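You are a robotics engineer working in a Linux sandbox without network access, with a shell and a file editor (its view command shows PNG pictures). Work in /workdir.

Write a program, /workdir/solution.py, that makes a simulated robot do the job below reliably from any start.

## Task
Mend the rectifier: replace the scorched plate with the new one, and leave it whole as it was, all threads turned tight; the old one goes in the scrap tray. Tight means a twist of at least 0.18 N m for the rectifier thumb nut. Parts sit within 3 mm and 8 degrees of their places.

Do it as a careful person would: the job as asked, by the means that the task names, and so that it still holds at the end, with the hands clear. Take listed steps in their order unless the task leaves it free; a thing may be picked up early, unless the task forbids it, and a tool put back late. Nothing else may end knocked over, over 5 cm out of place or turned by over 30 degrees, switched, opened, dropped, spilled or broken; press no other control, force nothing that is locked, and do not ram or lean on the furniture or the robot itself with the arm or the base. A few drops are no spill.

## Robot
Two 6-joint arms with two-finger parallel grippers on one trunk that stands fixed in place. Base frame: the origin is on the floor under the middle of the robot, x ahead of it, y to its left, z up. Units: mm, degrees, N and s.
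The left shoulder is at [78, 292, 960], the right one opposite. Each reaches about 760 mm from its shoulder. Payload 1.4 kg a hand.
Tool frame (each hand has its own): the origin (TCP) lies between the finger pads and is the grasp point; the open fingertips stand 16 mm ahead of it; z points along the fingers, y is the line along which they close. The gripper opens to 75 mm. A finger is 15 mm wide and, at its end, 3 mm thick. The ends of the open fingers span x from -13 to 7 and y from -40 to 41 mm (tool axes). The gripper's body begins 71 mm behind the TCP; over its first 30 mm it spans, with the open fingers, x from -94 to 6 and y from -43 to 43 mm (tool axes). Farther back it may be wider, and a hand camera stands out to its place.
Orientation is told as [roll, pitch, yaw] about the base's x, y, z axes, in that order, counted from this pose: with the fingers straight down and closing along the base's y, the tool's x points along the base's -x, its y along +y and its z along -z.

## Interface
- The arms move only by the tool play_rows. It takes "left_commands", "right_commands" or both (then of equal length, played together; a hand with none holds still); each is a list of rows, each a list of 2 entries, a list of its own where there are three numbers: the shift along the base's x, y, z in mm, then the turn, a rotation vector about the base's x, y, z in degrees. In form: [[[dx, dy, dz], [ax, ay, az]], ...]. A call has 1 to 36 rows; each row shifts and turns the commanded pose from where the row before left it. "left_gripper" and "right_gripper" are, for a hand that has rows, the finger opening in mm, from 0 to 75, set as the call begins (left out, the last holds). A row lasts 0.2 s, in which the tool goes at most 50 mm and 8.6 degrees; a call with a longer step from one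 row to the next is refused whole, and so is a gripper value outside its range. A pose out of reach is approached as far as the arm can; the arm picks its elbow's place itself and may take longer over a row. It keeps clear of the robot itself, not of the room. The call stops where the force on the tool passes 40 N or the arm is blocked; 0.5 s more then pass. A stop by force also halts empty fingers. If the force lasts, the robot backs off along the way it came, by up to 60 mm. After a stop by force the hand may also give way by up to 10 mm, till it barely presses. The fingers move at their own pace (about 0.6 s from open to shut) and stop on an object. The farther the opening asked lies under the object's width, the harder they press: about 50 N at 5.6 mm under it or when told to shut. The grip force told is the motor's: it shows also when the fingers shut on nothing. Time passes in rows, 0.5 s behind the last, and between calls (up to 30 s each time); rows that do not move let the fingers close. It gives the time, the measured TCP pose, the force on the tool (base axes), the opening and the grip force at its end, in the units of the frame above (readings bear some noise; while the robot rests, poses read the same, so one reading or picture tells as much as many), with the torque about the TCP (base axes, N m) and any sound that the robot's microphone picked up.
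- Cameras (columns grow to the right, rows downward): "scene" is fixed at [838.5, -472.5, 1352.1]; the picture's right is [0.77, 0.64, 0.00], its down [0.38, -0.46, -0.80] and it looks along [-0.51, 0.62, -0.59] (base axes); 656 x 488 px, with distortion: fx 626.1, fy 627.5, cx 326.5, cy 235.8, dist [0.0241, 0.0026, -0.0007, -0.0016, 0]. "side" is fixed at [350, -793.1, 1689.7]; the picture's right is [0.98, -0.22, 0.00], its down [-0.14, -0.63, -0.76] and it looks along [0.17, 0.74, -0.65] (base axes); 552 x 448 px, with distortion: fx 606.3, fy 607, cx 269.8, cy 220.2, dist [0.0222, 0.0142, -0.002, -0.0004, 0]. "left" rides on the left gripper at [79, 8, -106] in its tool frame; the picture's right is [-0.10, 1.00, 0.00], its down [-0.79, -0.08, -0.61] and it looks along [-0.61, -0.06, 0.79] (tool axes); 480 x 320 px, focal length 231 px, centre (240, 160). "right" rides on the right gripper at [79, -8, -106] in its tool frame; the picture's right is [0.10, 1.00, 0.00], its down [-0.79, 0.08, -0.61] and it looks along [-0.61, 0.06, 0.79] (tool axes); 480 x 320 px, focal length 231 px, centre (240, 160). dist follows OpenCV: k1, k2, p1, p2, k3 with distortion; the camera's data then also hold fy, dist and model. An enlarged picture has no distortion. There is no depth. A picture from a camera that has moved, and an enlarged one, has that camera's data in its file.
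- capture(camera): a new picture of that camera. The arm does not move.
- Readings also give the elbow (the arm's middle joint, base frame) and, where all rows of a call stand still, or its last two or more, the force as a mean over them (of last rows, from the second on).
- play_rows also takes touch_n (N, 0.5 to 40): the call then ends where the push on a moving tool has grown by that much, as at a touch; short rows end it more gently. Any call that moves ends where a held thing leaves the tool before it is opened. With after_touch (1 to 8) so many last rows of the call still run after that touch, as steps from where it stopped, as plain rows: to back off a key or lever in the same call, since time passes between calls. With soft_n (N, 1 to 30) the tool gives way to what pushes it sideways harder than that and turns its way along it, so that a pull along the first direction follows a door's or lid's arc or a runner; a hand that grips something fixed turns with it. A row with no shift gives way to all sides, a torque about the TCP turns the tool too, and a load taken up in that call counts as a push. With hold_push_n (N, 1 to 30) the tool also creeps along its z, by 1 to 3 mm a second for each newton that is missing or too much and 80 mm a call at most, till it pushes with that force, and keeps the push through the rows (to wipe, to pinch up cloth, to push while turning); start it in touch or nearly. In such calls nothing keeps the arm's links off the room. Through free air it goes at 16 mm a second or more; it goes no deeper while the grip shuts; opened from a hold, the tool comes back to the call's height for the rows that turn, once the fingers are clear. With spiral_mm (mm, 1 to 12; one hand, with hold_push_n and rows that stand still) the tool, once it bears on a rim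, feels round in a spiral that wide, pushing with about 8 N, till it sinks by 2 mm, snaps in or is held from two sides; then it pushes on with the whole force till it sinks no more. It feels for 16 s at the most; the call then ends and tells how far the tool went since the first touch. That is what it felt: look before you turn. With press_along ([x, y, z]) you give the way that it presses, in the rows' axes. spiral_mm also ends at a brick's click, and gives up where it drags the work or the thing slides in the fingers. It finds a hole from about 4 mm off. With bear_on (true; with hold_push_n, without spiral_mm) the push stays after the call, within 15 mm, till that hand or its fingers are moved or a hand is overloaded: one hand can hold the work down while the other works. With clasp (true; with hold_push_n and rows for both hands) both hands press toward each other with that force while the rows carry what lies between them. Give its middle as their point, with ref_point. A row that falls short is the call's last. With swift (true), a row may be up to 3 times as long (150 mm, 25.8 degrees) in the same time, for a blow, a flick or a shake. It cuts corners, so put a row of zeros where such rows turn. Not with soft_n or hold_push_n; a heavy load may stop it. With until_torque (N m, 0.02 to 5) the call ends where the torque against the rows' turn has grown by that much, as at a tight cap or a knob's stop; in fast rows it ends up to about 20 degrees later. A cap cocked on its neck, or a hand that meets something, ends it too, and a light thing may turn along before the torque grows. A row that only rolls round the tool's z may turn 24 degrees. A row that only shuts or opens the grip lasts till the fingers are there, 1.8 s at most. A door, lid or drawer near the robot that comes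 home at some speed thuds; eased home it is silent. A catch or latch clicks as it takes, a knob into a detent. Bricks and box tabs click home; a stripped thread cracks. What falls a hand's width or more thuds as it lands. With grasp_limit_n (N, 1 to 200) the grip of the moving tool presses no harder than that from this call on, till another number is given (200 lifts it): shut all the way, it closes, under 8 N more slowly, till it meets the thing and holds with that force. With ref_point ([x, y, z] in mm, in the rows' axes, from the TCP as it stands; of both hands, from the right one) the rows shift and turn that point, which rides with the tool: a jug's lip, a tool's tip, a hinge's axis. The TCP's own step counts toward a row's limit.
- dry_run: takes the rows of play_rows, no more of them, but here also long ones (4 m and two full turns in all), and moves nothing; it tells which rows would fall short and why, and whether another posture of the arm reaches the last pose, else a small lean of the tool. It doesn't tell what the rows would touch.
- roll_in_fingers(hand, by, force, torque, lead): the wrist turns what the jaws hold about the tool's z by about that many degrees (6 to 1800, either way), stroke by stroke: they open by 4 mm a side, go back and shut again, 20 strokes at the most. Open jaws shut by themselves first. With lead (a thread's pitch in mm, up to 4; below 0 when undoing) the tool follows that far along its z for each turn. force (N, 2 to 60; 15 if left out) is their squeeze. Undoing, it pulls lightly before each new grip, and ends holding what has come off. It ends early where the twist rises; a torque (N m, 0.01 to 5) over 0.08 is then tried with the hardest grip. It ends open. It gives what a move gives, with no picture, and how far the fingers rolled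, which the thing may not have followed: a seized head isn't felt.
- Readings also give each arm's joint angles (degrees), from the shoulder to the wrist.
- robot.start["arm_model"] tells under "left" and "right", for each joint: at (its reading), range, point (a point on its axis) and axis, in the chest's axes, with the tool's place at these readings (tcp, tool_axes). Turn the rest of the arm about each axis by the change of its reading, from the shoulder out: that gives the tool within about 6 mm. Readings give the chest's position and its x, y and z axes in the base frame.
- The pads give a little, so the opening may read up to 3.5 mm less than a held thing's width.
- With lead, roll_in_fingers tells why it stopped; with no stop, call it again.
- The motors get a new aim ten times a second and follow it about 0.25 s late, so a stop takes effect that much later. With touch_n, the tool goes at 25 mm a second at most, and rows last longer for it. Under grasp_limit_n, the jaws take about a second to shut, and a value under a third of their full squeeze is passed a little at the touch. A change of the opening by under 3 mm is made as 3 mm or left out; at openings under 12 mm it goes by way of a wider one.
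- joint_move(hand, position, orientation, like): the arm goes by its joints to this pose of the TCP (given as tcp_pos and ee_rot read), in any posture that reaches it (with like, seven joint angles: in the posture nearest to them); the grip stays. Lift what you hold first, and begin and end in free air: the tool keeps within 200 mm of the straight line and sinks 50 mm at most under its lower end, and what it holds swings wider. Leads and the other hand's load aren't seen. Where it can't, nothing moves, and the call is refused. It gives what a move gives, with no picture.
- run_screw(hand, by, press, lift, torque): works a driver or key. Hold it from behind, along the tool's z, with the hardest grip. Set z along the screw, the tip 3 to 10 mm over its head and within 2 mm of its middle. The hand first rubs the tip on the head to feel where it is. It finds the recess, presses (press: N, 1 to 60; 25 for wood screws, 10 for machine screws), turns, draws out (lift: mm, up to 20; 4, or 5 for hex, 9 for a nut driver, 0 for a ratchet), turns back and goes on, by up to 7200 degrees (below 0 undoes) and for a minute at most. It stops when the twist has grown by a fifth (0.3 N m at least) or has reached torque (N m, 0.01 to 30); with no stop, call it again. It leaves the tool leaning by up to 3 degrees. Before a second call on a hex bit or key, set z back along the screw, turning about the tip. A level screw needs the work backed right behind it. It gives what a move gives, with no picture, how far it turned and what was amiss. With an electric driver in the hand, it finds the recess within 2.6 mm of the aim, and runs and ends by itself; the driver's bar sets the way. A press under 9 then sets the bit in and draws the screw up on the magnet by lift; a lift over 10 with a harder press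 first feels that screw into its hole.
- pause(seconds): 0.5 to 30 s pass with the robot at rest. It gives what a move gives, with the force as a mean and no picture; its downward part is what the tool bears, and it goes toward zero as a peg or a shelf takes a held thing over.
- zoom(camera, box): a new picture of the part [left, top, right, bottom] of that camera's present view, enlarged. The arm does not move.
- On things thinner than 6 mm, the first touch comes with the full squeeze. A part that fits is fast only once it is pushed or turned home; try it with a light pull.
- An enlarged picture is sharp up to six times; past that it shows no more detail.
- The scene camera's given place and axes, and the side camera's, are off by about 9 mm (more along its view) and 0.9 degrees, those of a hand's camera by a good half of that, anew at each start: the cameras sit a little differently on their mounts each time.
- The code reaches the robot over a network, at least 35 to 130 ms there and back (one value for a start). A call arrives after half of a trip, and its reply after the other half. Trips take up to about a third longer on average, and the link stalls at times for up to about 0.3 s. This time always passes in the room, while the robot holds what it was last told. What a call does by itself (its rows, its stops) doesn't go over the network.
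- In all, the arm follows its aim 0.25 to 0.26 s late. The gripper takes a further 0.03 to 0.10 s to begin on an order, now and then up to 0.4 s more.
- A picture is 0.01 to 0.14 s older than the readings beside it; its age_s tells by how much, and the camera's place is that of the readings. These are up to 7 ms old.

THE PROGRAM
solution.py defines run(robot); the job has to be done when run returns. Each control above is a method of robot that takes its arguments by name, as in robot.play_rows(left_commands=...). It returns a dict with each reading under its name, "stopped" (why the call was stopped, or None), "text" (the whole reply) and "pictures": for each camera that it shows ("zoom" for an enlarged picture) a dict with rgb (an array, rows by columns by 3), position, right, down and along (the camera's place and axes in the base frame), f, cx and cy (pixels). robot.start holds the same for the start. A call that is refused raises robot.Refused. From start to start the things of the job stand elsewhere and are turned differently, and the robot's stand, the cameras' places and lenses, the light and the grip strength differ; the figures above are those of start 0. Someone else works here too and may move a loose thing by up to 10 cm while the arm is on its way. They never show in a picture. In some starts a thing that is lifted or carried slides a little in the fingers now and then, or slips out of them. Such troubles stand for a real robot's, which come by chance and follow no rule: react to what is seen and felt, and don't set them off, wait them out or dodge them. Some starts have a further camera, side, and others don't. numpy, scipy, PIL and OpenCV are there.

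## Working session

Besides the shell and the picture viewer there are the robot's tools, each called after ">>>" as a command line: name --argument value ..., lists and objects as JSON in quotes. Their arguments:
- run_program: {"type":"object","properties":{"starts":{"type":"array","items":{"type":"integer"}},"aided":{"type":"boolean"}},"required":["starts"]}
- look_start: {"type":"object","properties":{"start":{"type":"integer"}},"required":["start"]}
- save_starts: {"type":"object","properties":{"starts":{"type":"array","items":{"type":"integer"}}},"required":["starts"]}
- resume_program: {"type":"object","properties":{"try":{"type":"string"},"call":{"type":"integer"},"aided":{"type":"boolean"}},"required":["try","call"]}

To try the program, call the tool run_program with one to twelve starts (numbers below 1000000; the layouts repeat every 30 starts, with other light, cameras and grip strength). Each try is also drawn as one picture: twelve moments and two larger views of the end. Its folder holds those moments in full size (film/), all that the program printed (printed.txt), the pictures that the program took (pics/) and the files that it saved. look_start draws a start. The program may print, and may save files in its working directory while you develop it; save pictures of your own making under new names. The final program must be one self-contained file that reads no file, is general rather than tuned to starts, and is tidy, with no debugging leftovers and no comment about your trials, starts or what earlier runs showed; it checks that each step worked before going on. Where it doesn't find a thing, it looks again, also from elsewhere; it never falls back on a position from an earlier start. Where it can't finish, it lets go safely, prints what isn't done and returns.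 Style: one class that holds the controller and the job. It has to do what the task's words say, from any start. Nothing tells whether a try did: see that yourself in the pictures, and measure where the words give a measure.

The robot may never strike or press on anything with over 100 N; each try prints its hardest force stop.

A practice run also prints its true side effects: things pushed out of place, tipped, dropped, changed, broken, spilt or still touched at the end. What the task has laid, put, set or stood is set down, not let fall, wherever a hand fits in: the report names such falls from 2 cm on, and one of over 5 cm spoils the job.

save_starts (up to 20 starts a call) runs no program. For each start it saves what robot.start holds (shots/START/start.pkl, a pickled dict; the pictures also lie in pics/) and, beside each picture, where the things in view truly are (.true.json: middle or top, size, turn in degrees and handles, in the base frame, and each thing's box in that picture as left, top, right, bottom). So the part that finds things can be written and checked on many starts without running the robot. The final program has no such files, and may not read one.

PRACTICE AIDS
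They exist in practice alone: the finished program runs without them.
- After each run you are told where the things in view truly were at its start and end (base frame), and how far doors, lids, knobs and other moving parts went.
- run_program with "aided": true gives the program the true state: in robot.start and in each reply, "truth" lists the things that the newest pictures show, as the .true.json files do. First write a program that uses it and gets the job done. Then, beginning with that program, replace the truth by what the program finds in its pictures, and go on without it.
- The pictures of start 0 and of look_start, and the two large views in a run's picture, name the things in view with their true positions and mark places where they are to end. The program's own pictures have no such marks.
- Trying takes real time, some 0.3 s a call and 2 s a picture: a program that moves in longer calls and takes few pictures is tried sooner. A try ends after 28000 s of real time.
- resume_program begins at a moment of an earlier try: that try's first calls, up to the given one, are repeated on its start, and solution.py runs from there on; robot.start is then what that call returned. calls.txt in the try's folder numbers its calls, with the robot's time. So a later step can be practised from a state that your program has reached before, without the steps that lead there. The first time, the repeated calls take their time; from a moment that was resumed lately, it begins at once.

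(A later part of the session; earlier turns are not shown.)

```bash
cd /workdir && cat src/c_arm.py
```

```text
class Mender:
    def __init__(self, robot):
        self.robot = robot
        start = robot.start
        model = start['arm_model']['left']
        chest = np.array(start['chest position'])
        self.home = np.array(model['at'])[JOINTS]
        self.limits = np.array(model['range'])[JOINTS] + [2.0, -2.0]
        self.limits[2, 0] = 25.0
        self.pivots = np.array(model['point'])[JOINTS] + chest
        self.axes = np.array(model['axis'])[JOINTS]
        self.axes /= np.linalg.norm(self.axes, axis=1)[:, None]
        self.home_tool = frame(Rotation.from_matrix(np.array(model['tool_axes']).T).as_matrix(), model['tcp'] + chest)
        self.mount = inv(read_tool(start)) @ told_pose(start['pictures']['left'])
        self.focal = start['pictures']['left']['f']

        # Estimated together: camera mount, joint offsets, joint sag, tool shift and the foot of the stud.
        self.x = np.zeros(24)
        self.x[SAG] = [0, 0.4, 0.1, 1.9, 2.4, 0]
        self.x[STUD] = [480, 120, BENCH]
        self.cov = np.diag(np.repeat([5, 12, 0.012, 0.5, 3, 0.5, 1.5, 50], [2, 1, 3, 3, 3, 6, 3, 3]) ** 2)
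        self.fix = np.eye(4)
        self.yaw, self.calibrated = 0.0, False
        self.take(start)
        self.command = self.aim = self.home

        self.stack = make_stack()
        self.lug, self.nut = self.stack[-4], self.stack[-1]
        self.new = make_thing('new plate', 'plate', 25, grip=1.8, tint=BLUE)
        self.tray = make_thing('scrap tray', 'tray', 55, height=22, tint=RED)
        self.things = self.stack + [self.new, self.tray]
        self.whole, self.spots = list(self.stack), []
        self.old = self.rest = self.part = self.askew = self.load = self.held = None
        self.tight, self.troubles = False, 0

    # ---- kinematics

    def forward(self, q):
        T, axes, pivots = np.eye(4), [], []
        for axis, pivot, angle in zip(self.axes, self.pivots, np.radians(q - self.home)):
            axes.append(T[:3, :3] @ axis)
            pivots.append(apply(T, pivot))
            R = rot(axis * angle)
            T = T @ frame(R, pivot - R @ pivot)
        T = T @ self.home_tool
        return T, np.radians(np.hstack([np.cross(axes, T[:3, 3] - pivots), axes]).T)

    def tool(self, q, x):
        T, J = self.forward(q)
        levers = np.degrees(J[2] + np.cross(J[3:].T, T[:3, :3] @ [-44, 0, -110])[:, 2]) / 400
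        return self.forward(q + x[OFFSET] - x[SAG] * levers)[0] @ shift(*x[TOOL])

    def camera(self, q, x):
        return self.tool(q, x) @ self.mount @ nudge(x[MOUNT])

    def tip(self):
        return self.fix @ self.tool(self.q, self.x) @ TIP

    def eye(self):
        return self.fix @ self.camera(self.q, self.x)

    def stud(self, z=0.0, yaw=None):
        return level(self.x[STUD] + [0, 0, z], self.yaw if yaw is None else yaw)

    def on_bench(self, X, yaw):
        return level(np.r_[X[:2, 3], self.x[STUD][2]], yaw)

    def above_bench(self, X):
        return X[2, 3] - self.x[STUD][2]

    def bearing(self, X):
        x, y, _ = X[:3, 3] - self.pivots[0]
        return np.degrees(np.arctan2(y, x))

    def distance(self, X):
        return np.hypot(*(X[:2, 3] - self.pivots[0, :2]))

    def solve(self, F, q=None, lever=200.0):
        """Joint readings that put the fingertips at F, and by how much they miss it."""
        goal = inv(self.fix) @ F @ inv(TIP)
        q = self.aim if q is None else q
        weight = np.repeat([1, lever], 3)
        for _ in range(30):
            T = self.tool(q, self.x)
            error = weight * np.r_[goal[:3, 3] - T[:3, 3], rotvec(goal[:3, :3] @ T[:3, :3].T)]
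            J = weight[:, None] * self.forward(q)[1]
            step = np.linalg.solve(J.T @ J + 1e-3 * np.eye(6), J.T @ error)
            J = J * (np.clip(q + 1e-3 * np.sign(step), *self.limits.T) != q)
            step = np.linalg.solve(J.T @ J + 1e-3 * np.eye(6), J.T @ error)
            q, before = np.clip(q + step / max(1, abs(step).max() / 15), *self.limits.T), q
            if abs(q - before).max() < 0.02:
                break
        return q, np.linalg.norm(error)

    def reachable(self, F, elbow=0.0):
        """Whether the arm gets to F with its elbow bent that much, and the hand and its camera clear of the trunk."""
        camera = (F @ inv(TIP) @ self.mount)[:3, 3]
        if abs(wrap(heading(F) - self.bearing(F))) > 100 or F[0, 3] < 230 or camera[0] < 200 and camera[2] < 895:
            return False
        q, error = self.solve(F)
        return error < 1 and q[2] > elbow

    def first_in_reach(self, poses):
        return next(filter(self.reachable, poses), None)

    def obstacles(self, spare):
        """Boxes round all that is known to stand on the bench, as pose, half sizes and height."""
        stud, tray = self.stud(), self.tray.place
        boxes = [(stud, BLOCK, BLOCK_TOP), (stud, (8, 8), STUD_TIP), (stud @ self.lug.middle, self.lug.half, 40),
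                 (stud @ shift(y=190), (400, 100), 95)]
        if tray is not None:
            boxes += [(tray @ turn(angle) @ shift(54), (2, 55), 22) for angle in (0, 90, 180, 270)]
        if self.rest is not None:
            boxes.append((self.rest, (30, 30), REST_TOP - 3))
        for part in self.things[:-1]:
            X = self.stud(part.foot) if self.on_stud(part) else part.place
            if X is not None and part is not spare and part is not self.load:
                boxes.append((X @ part.middle, part.half, part.height))
        return boxes

    def lack(self, F, beside=12.0, above=11.0, gaps=(0, 40, 75), spare=None):
        """How much higher than at F the hand and its load have to be to keep these margins from all obstacles."""
        points = [BODY - [0, 0, 5]] + [(FINGER + [0, gap / 2, 0]) * [1, side, 1] for gap in gaps for side in (-1, 1)]
        if self.load:
            corners = [(x, y, 0) for x, y in product(*np.linspace(-self.load.half, self.load.half, 5).T)]
            points.append(apply(self.held @ self.load.middle, corners))
        points = apply(F, np.vstack(points))
        lack = self.x[STUD][2] - points[:len(BODY), 2].min()
        for X, half, height in self.obstacles(spare):
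            local = apply(inv(X), points)
            inside = np.all(abs(local[:, :2]) < np.add(half, beside), axis=1)
            lack = np.max(height + above - local[inside, 2], initial=lack)
        return lack

    # ---- motion

    def take(self, reply):
        """Keep a reply; the pose reading refines the joint readings, which come rounded."""
        self.reply = reply
        self.gap = reply['left_finger_gap']
        q = np.array(reply['left_joint angles'])[JOINTS]
        (T, J), read = self.forward(q), read_tool(reply)
        weight = 1 / np.array([.15, .15, .15, .001, .001, .001])
        error = weight * np.r_[read[:3, 3] - T[:3, 3], rotvec(read[:3, :3] @ T[:3, :3].T)]
        J = weight[:, None] * J
        self.q = q + np.linalg.solve(J.T @ J + np.eye(6) / 0.04 ** 2, J.T @ error)

    def play(self, commands, **options):
        """Send joint commands as rows. A stop that was not asked for is raised."""
        rows, ends = [], []
        for q in commands:
            before = ends[-1] if ends else self.command
            A, B = self.forward(before)[0], self.forward(q)[0]
            angle = np.degrees(np.linalg.norm(rotvec(B[:3, :3] @ A[:3, :3].T)))
            n = 1 + int(max(np.linalg.norm(B[:3, 3] - A[:3, 3]) / 45, angle / (25 if options.get('swift') else 8.4)))
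            for k in range(1, n + 1):
                ends.append(before + (q - before) * k / n)
                B = self.forward(ends[-1])[0]
                rows.append([list(B[:3, 3] - A[:3, 3]), list(np.degrees(rotvec(B[:3, :3] @ A[:3, :3].T)))])
                A = B
        for k in range(0, len(rows), 36):
            self.take(self.robot.play_rows(left_commands=rows[k:k + 36], **options))
            self.command = ends[k:k + 36][-1]
            stopped = self.reply['stopped']
            if stopped or abs(self.q - self.command).max() > 8:
                self.command = self.aim = self.q
                if stopped and 'until_torque' in options:
                    return
                raise RuntimeError(stopped or 'the arm fell short')

    def follow(self, frames, wait=0, **options):
        """Pass through the poses, each joint leading by its friction; wait rows let the fingers move first."""
        path = [self.aim]
        for F in frames:
            q, error = self.solve(F, path[-1])
            if error > 3:
                q, error = self.solve(F, q, lever=25.0)
            if error > 12:
                raise RuntimeError('a pose is out of reach')
            path.append(q)
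        path[0] = self.q
        leads = FRICTION * np.clip(np.diff(path, axis=0) / 0.06, -1, 1)
        commands = [self.command] * wait + list(path[1:] + leads)
        self.aim = path[-1]
        self.play(commands + [commands[-1], self.aim], **options)

    def glide(self, F, pace=30.0, **options):
        self.follow(leg(self.tip(), F, pace), **options)

    def travel(self, F, **options):
        """Straight up, across above whatever is in the way, and straight down to F."""
        A = self.tip()
        cruise = self.x[STUD][2] + 55
        ends = [shift(z=max(0, cruise - X[2, 3])) @ X for X in (A, F)]
        track = [between(*ends, t) for t in np.linspace(0, 1, 41)]
        length = apart(A, F) + 1e-6
        z = np.array([X[2, 3] + max(0, self.lack(X) + min(6, length / 5)) for X in track])
        z = maximum_filter1d(z, 1 + 2 * min(int(1200 / length), 40), mode='nearest')
        z = np.maximum(z, np.minimum(np.maximum.accumulate(z), np.maximum.accumulate(z[::-1])[::-1]))
        track = [shift(z=height - X[2, 3]) @ X for X, height in zip(track, z)]
        steps = [twist(inv(X) @ Y) for X, Y in zip(track, track[1:])]
        rows = np.cumsum([1e-6] + [max(np.linalg.norm(d[:3]) / 25, np.linalg.norm(d[3:]) / 0.1) for d in steps])
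        places = np.interp(eased(2 + int(rows[-1])) * rows[-1], rows, np.arange(41))
        frames = [between(track[min(int(u), 39)], track[min(int(u), 39) + 1], u - min(int(u), 39)) for u in places]
        rise = leg(A, track[0], 20) if track[0][2, 3] > A[2, 3] + 3 else []
        sink = leg(track[-1], F, 15) if track[-1][2, 3] > F[2, 3] else []
        self.follow(rise + frames + sink, **options)

    def near(self, F, room):
        error = twist(inv(F) @ self.tip())
        return np.all(abs(error[:3]) < room) and np.linalg.norm(error[3:]) < 0.07

    def settle(self, F, room):
        """Come to rest near F, running every joint up to its aim from one side and learning how far the command is off."""
        lead, learnt = FRICTION * np.sign(RUN_UP), 0.0
        self.aim = aim = self.solve(F)[0]
        for k in range(12):
            ramp = [aim - lead + RUN_UP * t for t in (0.65, 0.3, 0, 0)]
            self.play([aim + RUN_UP + lead] * 3 + ramp + [aim])
            step = np.clip(learnt + (self.q - aim) * max(0.75 / (1 + k / 2), 0.3), -2.0, 2.0) - learnt
            self.command, learnt = self.command + step, learnt + step
            if self.near(F, room):
                return
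        self.command = self.command - learnt
        raise RuntimeError('the hand does not come to rest at its place')

    def reach(self, F, room, pace=8.0):
        if not self.near(F, room):
            self.glide(F, pace)
        if not self.near(F, room):
            self.settle(F, room)

    def fingers(self, gap, **options):
        self.play([self.command], left_gripper=gap, **options)

    def clear_right_arm(self):
        start = self.robot.start
        pivot = np.add(start['arm_model']['right']['point'][0], start['chest position'])
        arm = np.array(self.reply['right_tcp_pos']) - pivot
        angles = eased(18) * (-50 - np.degrees(np.arctan2(arm[1], arm[0])))
        places = [apply(turn(angle), arm) for angle in np.r_[0, angles]]
        rows = [[list(d), [0, 0, a]] for d, a in zip(np.diff(places, axis=0), np.diff(angles, prepend=0))]
        self.take(self.robot.play_rows(right_commands=rows))
        if self.reply['stopped']:
            raise RuntimeError(self.reply['stopped'])
```

```bash
cd /workdir && cat src/d_see.py
```

```text
    # ---- seeing

    def picture(self, X, half):
        """An enlarged picture that shows about half mm all round the origin of X."""
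        p = apply(inv(self.eye()), X[:3, 3])
        h = int(np.clip(half * self.focal / max(p[2], 1), 26, 160)) // 2 * 2
        size = np.array([1.5 * h, h])
        middle = np.clip([240, 160] + self.focal * p[:2] / max(p[2], 1), size, [480, 320] - size).round()
        reply = self.robot.zoom(camera='left', box=[int(u) for u in np.r_[middle - size, middle + size]])
        return make_view(reply['pictures']['zoom'], self.eye())

    def learn(self, residual, noise):
        """Kalman update from a function of the state that should be zero."""
        x = self.x
        for _ in range(2):
            r = residual(x)
            J = np.array([(residual(x + 1e-4 * e) - r) / 1e-4 for e in np.eye(len(x))]).T
            gain = self.cov @ J.T @ np.linalg.inv(J @ self.cov @ J.T + noise)
            x = self.x - gain @ (r + J @ (self.x - x))
        self.x = x
        self.cov = self.cov - gain @ J @ self.cov

    def calibrate_fingers(self):
        """Find both fingertips in the picture, at two openings, and learn where the camera sits."""
        middles = []
        for gap in (60, 30):
            self.fingers(gap)
            view = self.picture(self.tip(), gap / 3 + 16)
            half = self.gap / 2 + 1.63
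            tips = apply(inv(view.pose) @ self.tip(), [[0, -half, 0], [0, half, 0]])
            rays = [np.r_[(finger_apex(view, project(view, p), view.f / p[2]) - view.centre) / view.f, 1] for p in tips]
            depths = np.linalg.lstsq(np.c_[-rays[0], rays[1]], tips[1] - tips[0], rcond=None)[0]
            middles.append((depths[0] * rays[0] + depths[1] * rays[1]) / 2)
        if np.linalg.norm(middles[0] - middles[1]) > 2.5:
            return False
        seen = 0.75 * middles[0] + 0.25 * middles[1]
        self.learn(lambda x: apply(self.mount @ nudge(x[MOUNT]), seen) - TIP[:3, 3], 0.05 ** 2 * np.eye(3))
        return True

    def on_stud(self, part):
        return any(other is part for other in self.stack)

    def top_plate(self):
        return [part for part in self.stack if part.shape == 'plate'][-1]

    def locate_top_plate(self, view, guess, half):
        """The uppermost plate's pose and information matrix, or None. It is scorched if its frame is not blue."""
        plate, lifts = self.top_plate(), np.linspace(-0.4, 0.4, 5) * half
        known, rim = plate.tint, np.vstack([line(n * 22.5 + [0, 0, 5], n, 20)[:, :3] for n in SIDES])
        for plate.tint in (BLUE, None) if known and not plate.moved and half < 20 else (known,):
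            quality, X, H = locate(view, plate, guess, half, (20, 20, 0.1), lifts, solids=covering(self.stack, plate))
            if quality > 0.58 if plate.tint else quality > 0.66 and colour_share(view, X, rim, BLUE, 0.4) < 0.2:
                return X, H
        plate.tint = known
        return None

    def sight_stack(self, half=4.0):
        """Measure the stud by the uppermost plate on it, and return the picture."""
        plate = self.top_plate()
        self.fix = np.eye(4)
        for reach in (half, 16):
            view = self.picture(self.stud(plate.foot + 14), 36 + reach)
            found = self.locate_top_plate(view, self.stud(plate.foot), reach)
            if found:
                break
        else:
            raise RuntimeError('the stack is not where it was')
        X, H = found
        seen, yaw = inv(view.pose) @ X, heading(X)

        def residual(x):
            return twist(inv(seen) @ inv(self.camera(self.q, x)) @ level(x[STUD] + [0, 0, plate.foot], yaw))

        local = np.diag([0.9, 0.9, 0.9, 0.005, 0.005, 1.0]) ** 2
        noise = np.linalg.inv(H) + local
        self.cov[STUD, STUD] += np.diag([1, 1, 0]) * (self.calibrated * max(1, apart(X, self.stud()) / 3)) ** 2
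        self.learn(residual, noise)
        error = local @ np.linalg.solve(noise, residual(self.x))
        self.fix = shift(*apply(turn(yaw), error[:3]))
        view.pose = self.eye()
        if not plate.moved:
            self.yaw += wrap(heading(view.pose @ seen) - self.yaw, 90)
        return view

    def stack_guesses(self):
        plate = self.top_plate()
        middle = self.stud(plate.foot, 0)
        for camera in ('scene', 'side'):
            if camera in self.robot.start['pictures']:
                picture = self.robot.capture(camera=camera)['pictures'][camera]
                view, avoid = make_view(picture, told_pose(picture)), []
                for _ in range(2):
                    X = search(view, plate, middle, 260, spins(90), covering(self.stack, plate), avoid)[1]
                    avoid.append((X[:3, 3], 50))
                    yield X
        for x, y in product((0, -110), (0, -110, 110)):
            yield shift(x, y) @ middle

    def find_stack(self):
        """Try likely places with the hand camera till the top plate shows; the red lug tells the stack's front."""
        plate = self.top_plate()
        for guess in self.stack_guesses():
            guess = level(guess[:3, 3], self.bearing(guess))
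            vantage = self.first_in_reach(guess @ shift(-back, 0, 200 - plate.foot) for back in (70, 100, 130))
            if vantage is None:
                continue
            self.travel(vantage)
            found = self.locate_top_plate(self.picture(guess, 90), guess, 80)
            if found and abs(found[0] - guess)[2, 3] < 45:
                self.x[STUD] = found[0][:3, 3] - [0, 0, plate.foot]
                self.cov[STUD, STUD] += 50 ** 2 * np.eye(3)
                self.yaw += wrap(heading(found[0]) - self.yaw, 90)
                view = self.sight_stack(12)
                if self.on_stud(self.lug):
                    self.yaw += max((0, 90, 180, -90), key=lambda angle: self.lug_match(view, self.yaw + angle))
                return
        raise RuntimeError('the rectifier was not found')

    def lug_match(self, view, yaw):
        X, solids = self.stud(self.lug.foot, yaw), covering(self.stack, self.lug)
        shown = len(visible(self.lug, inv(view.pose) @ X, solids))
        return search(view, self.lug, X, 1, solids=solids)[0] * shown + 20 * red_sleeve(view, X)

    def over_stack(self, offset, z, yaw=None, **options):
        """Bring a point of the hand above the stud and measure the stack, which may have been moved."""
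        self.travel(self.stud(z, yaw) @ offset, **options)
        try:
            return self.sight_stack()
        except RuntimeError:
            self.find_stack()
            self.travel(self.stud(z, yaw) @ offset)
            return self.sight_stack(12)

    def see_on_stud(self, view, part):
        """The level pose of a part anywhere between its seat and the stud's tip, or None. A free lug droops."""
        solids, matches = covering(self.stack, part), []
        turns = spins(part.period, part.droop * all(other.foot <= part.foot for other in self.stack))
        for z in np.arange(part.foot, STUD_TIP, 3.0):
            quality, X, _ = locate(view, part, self.stud(z), 1, (0.7, 3, 0.03), turns=turns, solids=solids)
            if quality > 0.55 and apart(X, self.stud()) < 3 and self.above_bench(X) > part.foot - 3:
                matches.append((quality, z, X))
        if not matches:
            return None
        X = max(matches)[2]
        return self.stud(self.above_bench(X), self.yaw + wrap(heading(X) - self.yaw, part.period or 1e-9))

    def see_top_part(self, view):
        """The pose of the uppermost part, from this picture or else from a new one."""
        X = self.see_on_stud(view, self.stack[-1])
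        X = self.see_on_stud(self.sight_stack(), self.stack[-1]) if X is None else X
        if X is None:
            raise RuntimeError(f'the {self.stack[-1].name} does not show on the stud')
        return X

    def see_load(self):
        """Measure how the load sits between the fingers."""
        load, guess = self.load, self.tip() @ self.held
        for half in (7, 10):
            view = self.picture(guess @ load.middle @ shift(z=5), load.span + 7 + half)
            quality, X, _ = locate(view, load, guess, half, (8, 2.5, 0.04, 0.02), (-3, 0, 3), spins(0))
            slide = twist(inv(self.tip()) @ X @ load.grip)
            if quality > 0.55 and np.linalg.norm(slide[:3]) < 7 and np.linalg.norm(slide[3:]) < 0.12:
                self.held = inv(self.tip()) @ X
                return
        raise RuntimeError(f'the {load.name} has shifted in the fingers')

    def lookalikes(self, thing):
        """Circles round the known things that this one could be mistaken for, and round the back of the bench."""
        known = [(other.place[:3, 3], other.radius) for other in self.things if other.place is not None
                 and other is not thing and other is not self.tray and thing.tint in (None, other.tint)]
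        if self.rest is not None and not thing.tint:
            known.append((self.rest[:3, 3], 30))
        return known + [(self.x[STUD], 25), (apply(self.stud(), (0, 1095, 0)), 1000)]

    def floor(self, thing, X):
        """The height of what a thing at X lies on: the block, the plate rest, the tray or else the bench."""
        floors = [(self.stud(), BLOCK, BLOCK_TOP), (self.rest, 30, REST_TOP), (self.tray.place, 52, TRAY_FLOOR)]
        if thing is self.new and not thing.moved and self.above_bench(X) > REST_TOP / 2:
            return REST_TOP
        return max((height for Y, half, height in floors if Y is not None and thing is not self.tray
                    and np.all(abs(inv(Y) @ X)[:2, 3] < half)), default=0.0)

    def see_on_bench(self, thing, guess, half, lifts, least, avoid=()):
        """Look for a thing within half mm of a guess; if it is there, its place is renewed."""
        view = self.picture(guess @ shift(z=5), min(half + thing.span + 6, 120))
        quality, X, _ = locate(view, thing, guess, half, (20, 4, 0.02), lifts, avoid=[*self.lookalikes(thing), *avoid])
        ray, floor = view.pose[:3, 3] - X[:3, 3], self.floor(thing, X)
        error = self.above_bench(X) - floor
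        if quality < least - 0.12 * (thing is self.tray) or abs(error) > 4 + np.linalg.norm(ray) / 25:
            return False
        if thing is self.lug and red_sleeve(view, X) < 0.5:
            return False
        yaw = self.yaw if thing.last is None else heading(thing.last)
        yaw += wrap(heading(X) - yaw, thing.period or 1e-9)
        thing.place = thing.last = level(X[:3, 3] - 0.6 * error * ray / ray[2], yaw)
        if thing is self.new and floor == REST_TOP:
            self.rest = self.on_bench(thing.place, yaw)
        return True

    def see_near(self, thing, half=20, least=0.5):
        """Look for a thing at its place, and then again farther round it."""
        guess, lifts = thing.place, (-6, 0, 6)
        return self.see_on_bench(thing, guess, half, lifts, least) or self.see_on_bench(thing, guess, 60, lifts, 0.6)

    def look_closely(self, thing, least):
        """Go as near to a thing's place as the surroundings allow and look for it."""
        X = level(thing.place[:3, 3], self.bearing(thing.place))
        vantages = (X @ shift(-back, 0, 45) for back in (25, 60, 100, 140, -20))
        vantage = self.first_in_reach(shift(z=max(0, self.lack(F))) @ F for F in vantages)
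        if vantage is None:
            return False
        self.travel(vantage)
        return self.see_near(thing, 30, least)

    def find(self, thing):
        """Search the bench from several sides, beginning where the thing was last seen."""
        last, mistaken = self.stud() if thing.last is None else thing.last, []
        ahead = self.stud(HOVER + 5, self.bearing(self.stud()))
        vantages = [ahead @ shift(x, y) @ pitch(tilt) for x, y, tilt in
                    ((-140, 0, 0), (0, 0, 0), (-130, -130, 0), (0, -130, 0), (-200, 0, 20), (-60, 70, 0))]
        vantages = sorted(filter(self.reachable, vantages), key=lambda F: apart(F @ shift(110), last))
        for least, vantage in product((0.6, 0.5), vantages):
            self.travel(vantage)
            below = self.on_bench(self.eye(), heading(vantage))
            guesses = [below @ shift(x, y) for x, y in product((140, 300), (0, -160, 160))]
            for guess in sorted(guesses, key=lambda X: apart(X, last)):
                if self.see_on_bench(thing, guess, 100, (-8, 0, 8, 16, 24), least, mistaken):
                    if self.look_closely(thing, least):
                        return
                    mistaken.append((thing.place[:3, 3], 15))
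                    thing.place = None
                    self.travel(vantage)
        thing.place = None
        raise RuntimeError(f'the {thing.name} was not found')

    def map_bench(self):
        """List the bare spots in front of the rectifier with the room round each, the handiest first."""
        vantages = list(filter(self.reachable, [self.stud(HOVER) @ shift(x, -100) for x in range(-240, 1, 30)]))
        if not vantages:
            raise RuntimeError('the bench is out of reach')
        bare = False
        for vantage in vantages[::3]:
            self.travel(vantage, left_gripper=75)
            grid, shown = bare_bench(self.picture(vantage @ shift(120, 0, -HOVER), 300), self.stud())
            bare = bare | shown
        rooms = 2 * cv2.distanceTransform(np.uint8(bare), cv2.DIST_L2, 5)
        spots = [(self.stud() @ shift(x, y), room) for (x, y), room in
                 zip(grid[::4, ::4].reshape(-1, 2), rooms[::4, ::4].ravel()) if y < -40 and room > 20]
        self.spots = sorted(spots, key=lambda spot:
                            apart(spot[0], self.stud()) + max(450, self.distance(spot[0])) + 2 * max(0, 40 - spot[1]))
```

```bash
cd /workdir && cat src/e_job.py
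```

```text
    # ---- handling parts

    def holding(self):
        return self.load is not None and -3.7 < self.gap - self.load.width < 1

    def load_height(self):
        if not self.holding():
            raise RuntimeError('the part is not in the fingers')
        return self.above_bench(self.tip() @ self.held)

    def grasp(self, part, X, grip):
        self.fingers(part.shut)
        error = (inv(X @ grip) @ self.tip())[:3, 3]
        self.load, self.held = part, shift(-error[0], 0, -error[2]) @ inv(grip)
        if not self.holding() or abs(error[[0, 2]]).max() > 4.5:
            self.release()
            raise RuntimeError(f'the fingers missed the {part.name}')

    def release(self, gap=None):
        self.fingers(gap or self.load.opening)
        self.load = None

    def lift_off(self):
        """Draw the load straight up off the stud."""
        yaw = heading(self.tip() @ self.held)
        self.glide(self.stud(STUD_TIP + 11, yaw) @ inv(self.held), pace=6)
        self.load_height()

    def take_off(self, part):
        self.part = part
        if part is self.nut:
            self.unscrew()
        else:
            view = self.over_stack(turn(part.approach) @ part.grip, HOVER - 5, left_gripper=part.opening)
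            X = self.see_top_part(view)
            z = self.above_bench(X) if self.hangs(part, X) else part.foot - 0.5
            lie = turn(heading(X) + part.approach) @ part.middle @ roll(part.droop) @ inv(part.middle)
            self.glide(self.stud(z + 14, 0) @ lie @ part.grip, pace=15)
            self.sight_stack()
            X = self.stud(z, 0) @ lie
            self.reach(X @ part.grip, (1.6, 2.0, 1.3))
            self.grasp(part, X, part.grip)
        self.stack.pop()
        part.moved = True
        self.lift_off()

    def way_to_grip(self, part):
        """The part's pose, and a grip and an opening with which the hand gets at it; its usual grip if possible."""
        angles = sorted(range(-180, 180, min(part.period, 180) or 15), key=abs)
        ways = product((0, 12, -10, 25, 36), ((part.opening, 6), (part.width + 11, 2)), angles)
        for tilt, (gap, margin), angle in sorted(ways, key=lambda way: bool(way[0] or way[2] and part.period)):
            spin = part.middle @ turn(angle) @ inv(part.middle)
            X, grip = (part.place, spin @ part.grip) if part.period else (part.place @ spin, part.grip)
            F = X @ grip @ pitch(tilt)
            if self.lack(F, margin, -1, [gap], part) <= 0 and self.reachable(F) and self.reachable(shift(z=22) @ F):
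                return X, grip @ pitch(tilt), gap
        raise RuntimeError(f'the hand cannot get at the {part.name}')

    def pick_up(self, part):
        """Take a part from the bench; one that can only be had in an awkward grip is first moved to a free spot."""
        for _ in range(8):
            self.part = part
            if part.place is None:
                self.find(part)
            X, grip, gap = self.way_to_grip(part)
            self.travel(shift(z=22) @ X @ grip, left_gripper=gap)
            if not self.see_near(part):
                part.place = None
                continue
            X = part.place if part.period else level(part.place[:3, 3], heading(X))
            if not self.near(shift(z=22) @ X @ grip, (6, 6, 8)):
                continue
            self.reach(shift(z=5) @ X @ grip, (1.6, 2.0, 2.0))
            self.glide(X @ grip, pace=3)
            self.grasp(part, X, grip)
            part.moved, part.place = True, None
            if np.allclose(grip, part.grip):
                return
            self.park(part)
        raise RuntimeError(f'the {part.name} does not stay in one place')

    def parking_pose(self, choices):
        """The hand's pose for laying the load on the first free spot, turned like the stack if the wrist allows."""
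        part = self.load
        for (margin, elbow), (spot, room) in choices:
            if room > part.opening / 2 + margin / 3:
                bearing = self.bearing(spot)
                yaw = bearing + np.clip(wrap(self.yaw - heading(self.held) - bearing), -95, 95) + heading(self.held)
                F = self.on_bench(spot, yaw) @ inv(part.middle) @ inv(self.held)
                if self.lack(F, margin, -1, [part.opening]) <= 0 and self.reachable(F, elbow):
                    return shift(z=max(1.0, 2 - self.above_bench(F))) @ F
        raise RuntimeError('there is no room on the bench')

    def plan_parking(self):
        """Give the upper half of the stack a spot each: the handiest ones, or else filling the bench from a corner."""
        orders = [self.spots] + [sorted(self.spots, key=lambda spot: apart(spot[0], self.stud() @ shift(x, y)))
                                 for y, x in product((-40, -200), (-300, 300))]
        for margins, spots in product(MARGINS, orders):
            try:
                while len(self.stack) > len(self.whole) // 2:
                    part = self.stack.pop()
                    self.load, self.held = part, inv(part.grip)
                    part.place = self.parking_pose(product([margins], spots)) @ self.held
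                    part.berth = [(part.place @ part.middle, np.inf)]
                return
            except RuntimeError:
                continue
            finally:
                self.stack, self.load = list(self.whole), None
                for part in self.stack:
                    part.place = None

    def park(self, part):
        F = self.parking_pose([*product(MARGINS[-1:], part.berth), *product(MARGINS, self.spots)])
        self.travel(F)
        if self.load_height() > 7:
            self.spots, part.berth = [spot for spot in self.spots if apart(spot[0], F) > 60], []
            raise RuntimeError('something lies in the way')
        X = self.tip() @ self.held
        part.place = part.last = self.on_bench(X, heading(X))
        self.release()
        self.glide(shift(z=22) @ self.tip(), pace=12)
        if not self.see_near(part, 12):
            part.place = None
            raise RuntimeError(f'the {part.name} does not lie where it was put')
        self.part = None

    def lower(self, z, yaw, offset=(0, 0), pace=3.0):
        """Lower the load along the stud; tells whether it got there."""
        self.glide(self.stud(z, yaw) @ shift(*offset) @ inv(self.held), pace)
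        return self.load_height() < z + 4

    def put_on(self, part):
        for offset in ((0, 0), (0, 0), (1.5, 0), (-1.5, 0), (0, 1.5), (0, -1.5), (3, 0), (-3, 0)):
            self.over_stack(turn(part.approach) @ inv(self.held), STUD_TIP + 13)
            self.see_load()
            yaw = self.yaw + part.approach
            self.settle(self.stud(STUD_TIP + 5, yaw) @ shift(*offset) @ inv(self.held), (1.1, 1.1, 3.5))
            if self.lower(STUD_TIP - 8, yaw, offset):
                break
            self.lift_off()
        else:
            raise RuntimeError(f'the {part.name} does not go onto the stud')
        seat = part.foot + THREAD * (part is self.nut)
        for z in np.linspace(STUD_TIP - 8, seat, 2 + int((STUD_TIP - 8 - seat) / 14))[1:]:
            if not any(self.lower(z, yaw, offset, 4) for offset in ((0, 0), (2, 0), (0, 2), (-2, 0), (0, -2), (0, 0))):
                raise RuntimeError(f'the {part.name} sticks on the stud')
        self.stack.append(part)
        self.release()
        self.glide(shift(z=16) @ self.tip(), pace=12)
        self.check_seat(part, self.see_top_part(self.sight_stack()))

    def hangs(self, part, X):
        """Whether a part that is seen at X is caught on the stud above its seat."""
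        return self.above_bench(X) > part.foot + THREAD * (part is self.nut) + 4 + part.droop / 3

    def check_seat(self, part, X):
        self.part = None
        if self.hangs(part, X) or abs(heading(X @ turn(-self.yaw))) > 4 + part.droop:
            self.askew = part
            raise RuntimeError(f'the {part.name} does not sit right')

    def pose_in_tray(self):
        """Where the fingertips can let the plate go: as low, level and central as reach and the rectifier allow."""
        tray, corners = self.tray.place, list(product((-25, 25), (-25, 25), [4]))
        slopes = ((0, 2), (8, 6), (14, 10), (20, 13), (26, 15), (30, 26), (36, 36))
        for (tilt, height), angle in product(slopes, (0, 10, -10, 20, -20, 30, -30, 45, -45, 60)):
            places = [level(apply(tray, (x, y, TRAY_FLOOR + height)), self.bearing(tray) + angle) @ pitch(-tilt)
                      for x, y in product(range(-18, 19, 6), repeat=2)]
            poses = [X @ inv(self.held) for X in places if abs(apply(inv(tray) @ X, corners)[:, :2]).max() < 46]
            poses = [F for F in poses if self.lack(F, 6, 0, [58]) <= 0]
            for cost in (lambda F: apart(F @ self.held, tray), self.distance):
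                if poses and self.reachable(shift(z=10) @ min(poses, key=cost), 36):
                    return min(poses, key=cost)
        raise RuntimeError('the scrap tray is out of reach')

    def scrap(self, plate):
        for _ in range(5):
            before = self.tray.place
            vantage = shift(z=55) @ self.pose_in_tray() @ shift(-25)
            vantage = shift(z=max(0, self.lack(vantage))) @ vantage
            self.travel(vantage)
            if not self.see_near(self.tray, 40):
                self.find(self.tray)
            elif apart(self.tray.place, before) < 20:
                break
        else:
            raise RuntimeError('the scrap tray does not stay in one place')
        self.see_load()
        self.travel(self.pose_in_tray())
        self.load_height()
        X = self.tip() @ self.held
        plate.place = plate.last = self.on_bench(X, heading(X)) @ shift(z=TRAY_FLOOR)
        self.release(58)
        self.travel(vantage)
        if not (self.see_near(plate, 30) and self.in_tray(plate)):
            plate.place = None
            raise RuntimeError('the scorched plate does not show in the tray')
        self.part = None

    def in_tray(self, plate):
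        return plate.place is not None and abs(inv(self.tray.place) @ plate.place)[:2, 3].max() < 35

    def bring(self, part, deliver):
        """Take a part from wherever it is and deliver it."""
        if self.on_stud(part):
            self.take_off(part)
        else:
            self.pick_up(part)
        deliver(part)
        self.troubles = 0

    def let_go(self):
        """Empty the hand: a part that is off the stud is first laid on the bench."""
        if self.holding() and not self.on_stud(self.load):
            if apart(self.tip(), self.stud()) < 25:
                self.lift_off()
            self.park(self.load)
        elif self.load:
            self.load.last = self.tip()
            self.release()

    def recover(self):
        """After a trouble, empty the hand and find out where the part in work has got to."""
        self.let_go()
        part = self.part
        if part is None or part.place is not None:
            return
        self.stack = [other for other in self.stack if other is not part]
        self.travel(self.stud(HOVER) @ turn(part.approach) @ part.grip, left_gripper=part.opening)
        X = self.see_on_stud(self.picture(self.stud(part.foot + 20), 50), part)
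        if X is None:
            self.over_stack(part.grip, HOVER)
            X = self.see_on_stud(self.picture(self.stud(part.foot + 20), 50), part)
        if X is None:
            self.find(part)
        else:
            self.stack.append(part)
            self.check_seat(part, X)

    # ---- the thumb nut

    def nut_arc(self):
        """The least and the greatest yaw at which the hand can grip the nut, with the elbow well bent if possible."""
        yaws = self.bearing(self.stud()) + np.arange(-65, 66, 5)
        for elbow, least in ((44, 90), (37, 70), (30, 40)):
            arc = [yaw for yaw in yaws if self.reachable(self.stud(130, yaw) @ self.nut.grip, elbow)]
            if arc and arc[-1] - arc[0] > least:
                return arc[0], arc[-1]
        raise RuntimeError('the thumb nut is out of reach')

    def nut_height(self):
        return self.above_bench(self.see_top_part(self.sight_stack()))

    def swing(self, z, end):
        """Open the fingers and swing them round the nut to this yaw."""
        start, self.load = heading(self.tip()), None
        yaws = start + wrap(end - start) * eased(2 + int(abs(wrap(end - start)) / 18))
        self.follow([self.stud(z, yaw) @ self.nut.grip for yaw in yaws], wait=3, left_gripper=44, swift=True)

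    def stroke(self, start, end, z, press, **options):
        """Shut on the nut and turn it, bearing down by press mm so that the block keeps its place."""
        yaws = start + (end - start) * eased(2 + int(abs(end - start) / 15))
        frames = [self.stud(z - press, yaw) @ self.nut.grip for yaw in (start, *yaws)]
        self.load, self.held = self.nut, inv(self.nut.grip)
        self.follow(frames + [self.stud(z, end) @ self.nut.grip], wait=3, left_gripper=self.nut.shut, swift=True, **options)
        self.load_height()

    def comes_off(self, z, yaw):
        """Pull lightly at the nut; tells whether it follows."""
        before = self.load_height()
        self.glide(self.stud(z + 9, yaw) @ self.nut.grip, pace=4)
        if self.load_height() > before + 4.5:
            return True
        self.glide(self.stud(z, yaw) @ self.nut.grip, pace=6)
        return False

    def unscrew(self):
        self.tight = False
        self.over_stack(self.nut.grip, HOVER - 8, left_gripper=44)
        low, high = self.nut_arc()
        self.swing(HOVER - 12, low)
        for k in range(90):
            if k % 3 == 0:
                z = self.nut_height()
            self.reach(self.stud(z, low) @ self.nut.grip, NUT_ROOM)
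            self.stroke(low, high, z, PRESS if k == 0 else 0)
            z = min(z + (high - low) / 360, self.nut.foot + THREAD + 1)
            if z > self.nut.foot + THREAD - 1 and self.comes_off(z, high):
                return
            self.swing(z, low)
        raise RuntimeError('the thumb nut does not come off')

    def twist_on_nut(self):
        lever = (self.tip() @ inv(TIP) - self.stud())[:3, 3] / 1000
        return self.reply['left_wrist_torque'][2] + np.cross(lever, self.reply['left_contact_force'])[2]

    def tighten(self, z, yaw, end, twists):
        """Turn on step by step, gently and bearing down once the nut resists; tells whether it is well past tight."""
        self.fingers(self.nut.shut)
        self.load, self.held, tight = self.nut, inv(self.nut.grip), False
        while yaw > end + 3 and not tight:
            step, press = (6, PRESS) if max(twists[-3:]) > 0.125 else (20, 2.5)
            frames = [self.stud(z - press, angle) @ self.nut.grip for angle in (yaw, max(yaw - step, end))]
            self.follow(frames[:1] + leg(*frames))
            yaw -= step
            twists.append(self.twist_on_nut())
            tight = twists[-1] > TWIST or np.sum(np.maximum(np.array(twists[-12:]) - 0.15, 0)) > 0.6
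        self.load_height()
        self.glide(self.stud(z, heading(self.tip())) @ self.nut.grip, pace=6)
        return tight

    def screw_on(self):
        self.part, twists = self.nut, [0.0]
        self.over_stack(turn(self.nut.approach) @ self.nut.grip, HOVER - 12, left_gripper=44)
        low, high = self.nut_arc()
        self.swing(HOVER - 16, high)
        for k in range(60):
            if k % 2 == 0:
                z = self.nut_height()
            self.reach(self.stud(z, high) @ self.nut.grip, NUT_ROOM)
            if z > self.nut.foot + 2.8:
                self.stroke(high, low, z, 2.5, until_torque=0.45)
            elif self.tighten(z, high, low, twists):
                self.release(44)
                self.part, self.tight = None, True
                return
            z = max(z - (high - low) / 360, self.nut.foot)
            self.swing(z, high)
        self.askew = self.nut
        raise RuntimeError('the thumb nut does not get tight')

    # ---- the job

    def look_round(self, views):
        for angle, back, z in views:
            yaw = self.bearing(self.stud()) + angle
            if self.reachable(self.stud(z, yaw) @ shift(-back)):
                self.over_stack(shift(-back), z, yaw, left_gripper=60)

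    def calibrate(self):
        """Find the rectifier, and learn where the camera and the fingertips truly are."""
        self.find_stack()
        self.look_round(((40, 25, 175), (-45, 25, 175), (-20, 20, 170)))
        self.map_bench()
        tried = []
        for spot, room in self.spots:
            F = spot @ shift(-25, 0, 25)
            if room > 50 and all(apart(spot, X) > 25 for X in tried) and self.lack(F) < 0 and self.reachable(F, 40):
                self.travel(F)
                if self.calibrate_fingers():
                    break
                tried.append(spot)
        else:
            raise RuntimeError('the fingertips do not show in the picture')
        self.look_round(((-20, 10, 155), (45, 5, 150), (-45, 5, 150)))
        self.calibrated = True

    def survey_bench(self):
        self.find(self.tray)
        self.find(self.new)
        self.map_bench()
        self.plan_parking()

    def take_apart(self):
        while self.old is None:
            part = self.part or self.stack[-1]
            if part.shape == 'plate' and not part.tint:
                self.old, self.new.foot, self.whole[len(self.stack) - 1] = part, part.foot, self.new
                part.name = 'scorched plate'
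            elif part is self.stack[0]:
                raise RuntimeError('no plate looks scorched')
            else:
                self.bring(part, self.park)

    def scrap_old_plate(self):
        if not self.in_tray(self.old):
            self.bring(self.old, self.scrap)

    def put_together(self):
        while self.on_stud(self.askew):
            self.bring(self.stack[-1], self.park)
        if self.askew:
            self.askew = None
            self.inspect(5)
        for part in self.whole[len(self.stack):]:
            if part is self.nut:
                self.inspect(5)
            self.bring(part, self.put_on)
        if not self.tight:
            self.screw_on()
        if self.above_bench(self.see_top_part(self.inspect(7.5))) > self.nut.foot + 3:
            self.askew = self.nut
            raise RuntimeError('the thumb nut is not down')

    def inspect(self, limit):
        """Check that plates and lug face the way of the plates that stayed on the stud; returns a picture of the top."""
        top = self.over_stack(self.lug.grip, HOVER)
        view = self.picture(self.stud(80), 58)
        for part in [part for part in self.stack[:-1] if part.period]:
            quality, X, _ = locate(view, part, self.stud(part.foot), 1, (1, 1.5, 0.02), solids=covering(self.stack, part))
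            error = wrap(heading(X) - self.yaw, part.period) if quality > 0.55 else 0
            if not part.moved:
                self.yaw += error
            elif abs(error) > limit:
                self.askew = part
                raise RuntimeError(f'the {part.name} has turned on the stud')
        return top

    def withdraw(self):
        self.travel(self.stud(HOVER + 30, self.bearing(self.stud())) @ shift(-130), left_gripper=60)

    def mend(self):
        """Work through the steps; after a trouble, recover and take up the same step again."""
        troubles = (RuntimeError, ValueError, cv2.error, self.robot.Refused)
        steps = [self.clear_right_arm, self.calibrate, self.survey_bench, self.take_apart, self.scrap_old_plate,
                 self.put_together, self.withdraw]
        for _ in range(20):
            try:
                self.recover()
                while steps:
                    steps[0]()
                    steps.pop(0)
                print('The rectifier is mended.')
                return
            except troubles as trouble:
                print(f'Trouble: {trouble}')
                self.troubles += 1
                if self.troubles > 5:
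                    break
        for step in (self.let_go, self.withdraw):
            with suppress(*troubles):
                step()
        print('Not done:', ', '.join(step.__name__.replace('_', ' ') for step in steps))


def run(robot):
    Mender(robot).mend()
```

```bash
cd /workdir && cat dev/lib.py dev/vm.py dev/ed.py && cat tmp/t.py && ls runs | tail -40
```

```text
import glob,json,pickle,time
import os
os.environ['OMP_NUM_THREADS']=os.environ['OPENBLAS_NUM_THREADS']='1'
SRC=''.join(open(f).read() for f in sorted(glob.glob('/workdir/src/[a-z]_*.py')))
for a,b in eval(os.environ.get('SUB','[]')):
    assert a in SRC,a
    SRC=SRC.replace(a,b)
open('/workdir/tmp/all.py','w').write(SRC); exec(compile(SRC,'/workdir/tmp/all.py','exec')); cv2.setNumThreads(1)
np.set_printoptions(precision=1,suppress=True,linewidth=200)
def truth(i): return {t['name']:t for f in glob.glob(f'/workdir/shots/{i}/pics/*.true.json') for t in json.load(open(f))['things']}
def start(i): return pickle.load(open(f'/workdir/shots/{i}/start.pkl','rb'))
def draw(view,thing,X,solids=(),im=None,k=1):
    if im is None: im=cv2.resize(view.rgb.astype(np.uint8)[...,::-1],None,fx=k,fy=k,interpolation=cv2.INTER_CUBIC).copy()
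    C=inv(view.pose)@X
    for u in project(view,apply(C,visible(thing,C,solids)[:,:3])): cv2.circle(im,tuple(int(round(c)) for c in (u+.5)*k-.5),0 if k==1 else 1,(0,255,0),-1)
    return im
import sys,pickle,glob; sys.path.insert(0,'/workdir/dev')
from lib import *
def load(run,n):
    d=pickle.load(open(f'/workdir/runs/{run}/v/{n:04d}.pkl','rb')); d['view']=SimpleNamespace(rgb=cv2.imdecode(d['jpg'],1).astype(np.float32),f=d['f'],centre=d['centre'],pose=d['pose']); return SimpleNamespace(**d)
def montage(ims,out,cols=3,w=520):
    ims=[cv2.resize(np.uint8(i),(w,w*i.shape[0]//i.shape[1]),interpolation=cv2.INTER_AREA) for i in ims]; h=max(i.shape[0] for i in ims)
    M=np.zeros((h*((len(ims)+cols-1)//cols),w*cols,3),np.uint8)
    for k,i in enumerate(ims): M[k//cols*h:k//cols*h+i.shape[0],k%cols*w:k%cols*w+w]=i
    cv2.imwrite(out,M[...,::-1])
if __name__=='__main__':
    ims=[]
    for a in sys.argv[1:]:
        run,ns=a.split(':')
        for n in ns.split(','):
            d=load(run,int(n)); im=np.uint8(d.view.rgb).copy(); cv2.putText(im,f'{run[-7:]} {n}',(5,25),0,0.9,(255,0,0),2); ims.append(im); print(run,n,im.shape,d.q.round(1))
    montage(ims,'/workdir/tmp/m.png',3 if len(ims)>4 else 2,520 if len(ims)>4 else 720)
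def sub(f,*pairs):
    f='/workdir/src/'+{'a':'a_geometry','b':'b_vision','c':'c_arm','d':'d_see','e':'e_job'}.get(f,f)+'.py'
    s=open(f).read()
    for a,b in pairs:
        assert s.count(a)==1,(f,a,s.count(a))
        s=s.replace(a,b)
    open(f,'w').write(s)
def method(f,name,text):
    import re
    f='/workdir/src/'+{'a':'a_geometry','b':'b_vision','c':'c_arm','d':'d_see','e':'e_job'}.get(f,f)+'.py'
    s=open(f).read()
    m=re.search(r'^( *)def '+name+r'\(.*\n(?:\1 +.*\n|\n(?=\1 +))*',s,re.M); assert m,name
    s=s[:m.start()]+text.lstrip('\n')+s[m.end()+(0 if text else 1):]
    open(f,'w').write(s)
import sys; sys.path.insert(0,'/workdir/dev')
from lib import *
def fake(i):
    m=Mender(SimpleNamespace(start=start(i),Refused=KeyError)); T=truth(i); c=T['scorched plate']['centre']; m.x[STUD]=[c[0],c[1],740]; m.yaw=-45.
    m.tray.place=level([*T['scrap']['top'][:2],740],T['scrap']['yaw']); m.new.place=level([*T['new plate']['centre'][:2],756],-45); m.rest=shift(z=-16)@m.new.place; m.rows=0; m.minj4=99; m.nv=0
    def play(cs,**k):
        m.q=m.command=cs[-1]; m.rows+=len(cs); m.minj4=min(m.minj4,min(c[2] for c in cs))
        if 'left_gripper' in k: m.gap=k['left_gripper']
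    m.play=play; m.picture=lambda X,h: None; m.sight_stack=lambda *a: None; m.see_on_stud=lambda *a: None
    m.see_on_bench=lambda *a,**k: True; m.see_load=lambda: 0; m.holding=lambda: m.load is not None
    return m
def bb(view,X):
    g=np.arange(-280,281,2.); grid=np.stack(np.meshgrid(g,g),-1); bare=grid[...,1]>-185; m.nv+=1
    for Y,h in ((m.rest,(40,36)),(m.tray.place,(65,60)),(m.stud(),(60,46))):
        P=apply(inv(Y)@X,np.dstack([grid,0*g[:,None]+0*g])); bare&=~((abs(P[...,0])<h[0])&(abs(P[...,1])<h[1]))
    return grid,bare
import lib; lib.bare_bench=bb
if __name__=='__main__':
  for i in eval(sys.argv[1]):
    m=fake(i); t0=time.time(); out=f'{i:2d} '
    try:
        m.travel(m.stud(155)); m.map_bench(); m.plan_parking(); out+=f'v{m.nv} n{len(m.spots)} '
        X=next(s for s,r in m.spots if r>50 and m.lack(s@shift(-25,0,25))<0 and m.reachable(s@shift(-25,0,25),40)); out+=str((inv(m.stud())@X)[:2,3].round().astype(int))+' | '; parked=[]
        for _ in range(6):
            p=m.stack.pop(); m.load=p; m.held=inv(p.grip); m.travel(m.stud(150)@turn(p.approach)@p.grip); m.park(p); out+=str((inv(m.stud())@p.place@p.middle)[:2,3].round().astype(int)); parked.append(p)
        p=m.stack.pop(); m.load=p; m.held=inv(p.grip); m.travel(m.stud(150)@p.grip); m.minj4=99
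        F=m.pose_in_tray(); out+=' tray tilt %.0f z %.0f'%(np.degrees(np.arccos(F[2,2])),F[2,3]-744); m.scrap(p); out+=' j4 %.0f |'%m.minj4
        for p in [m.new]+parked[::-1]:
            X,g,gap=m.way_to_grip(p); out+=' %d%s'%(round(heading(X)+45),'' if np.allclose(g,p.grip) and gap==p.opening else '!'); p.place=None
        a=m.nut_arc(); out+=' arc %.0f'%(a[1]-a[0]); m.withdraw()
    except RuntimeError as e: out+=' !! '+str(e)
    print(out,'%.0fs'%(time.time()-t0),flush=True)
020_start3
021_start3
022_start3
023_start0
023_start3
023_start5
023_start8
024_start30
024_start32
024_start34
024_start37
024_start38
024_start39
024_start41
024_start42
024_start43
024_start46
024_start49
024_start56
025_start1
025_start3
026_start32
026_start42
026_start43
027_start43
027_start61
027_start64
027_start66
027_start67
027_start68
027_start69
027_start70
027_start74
027_start77
027_start80
027_start81
028_start0
029_start69
029_start77
030_start77
```

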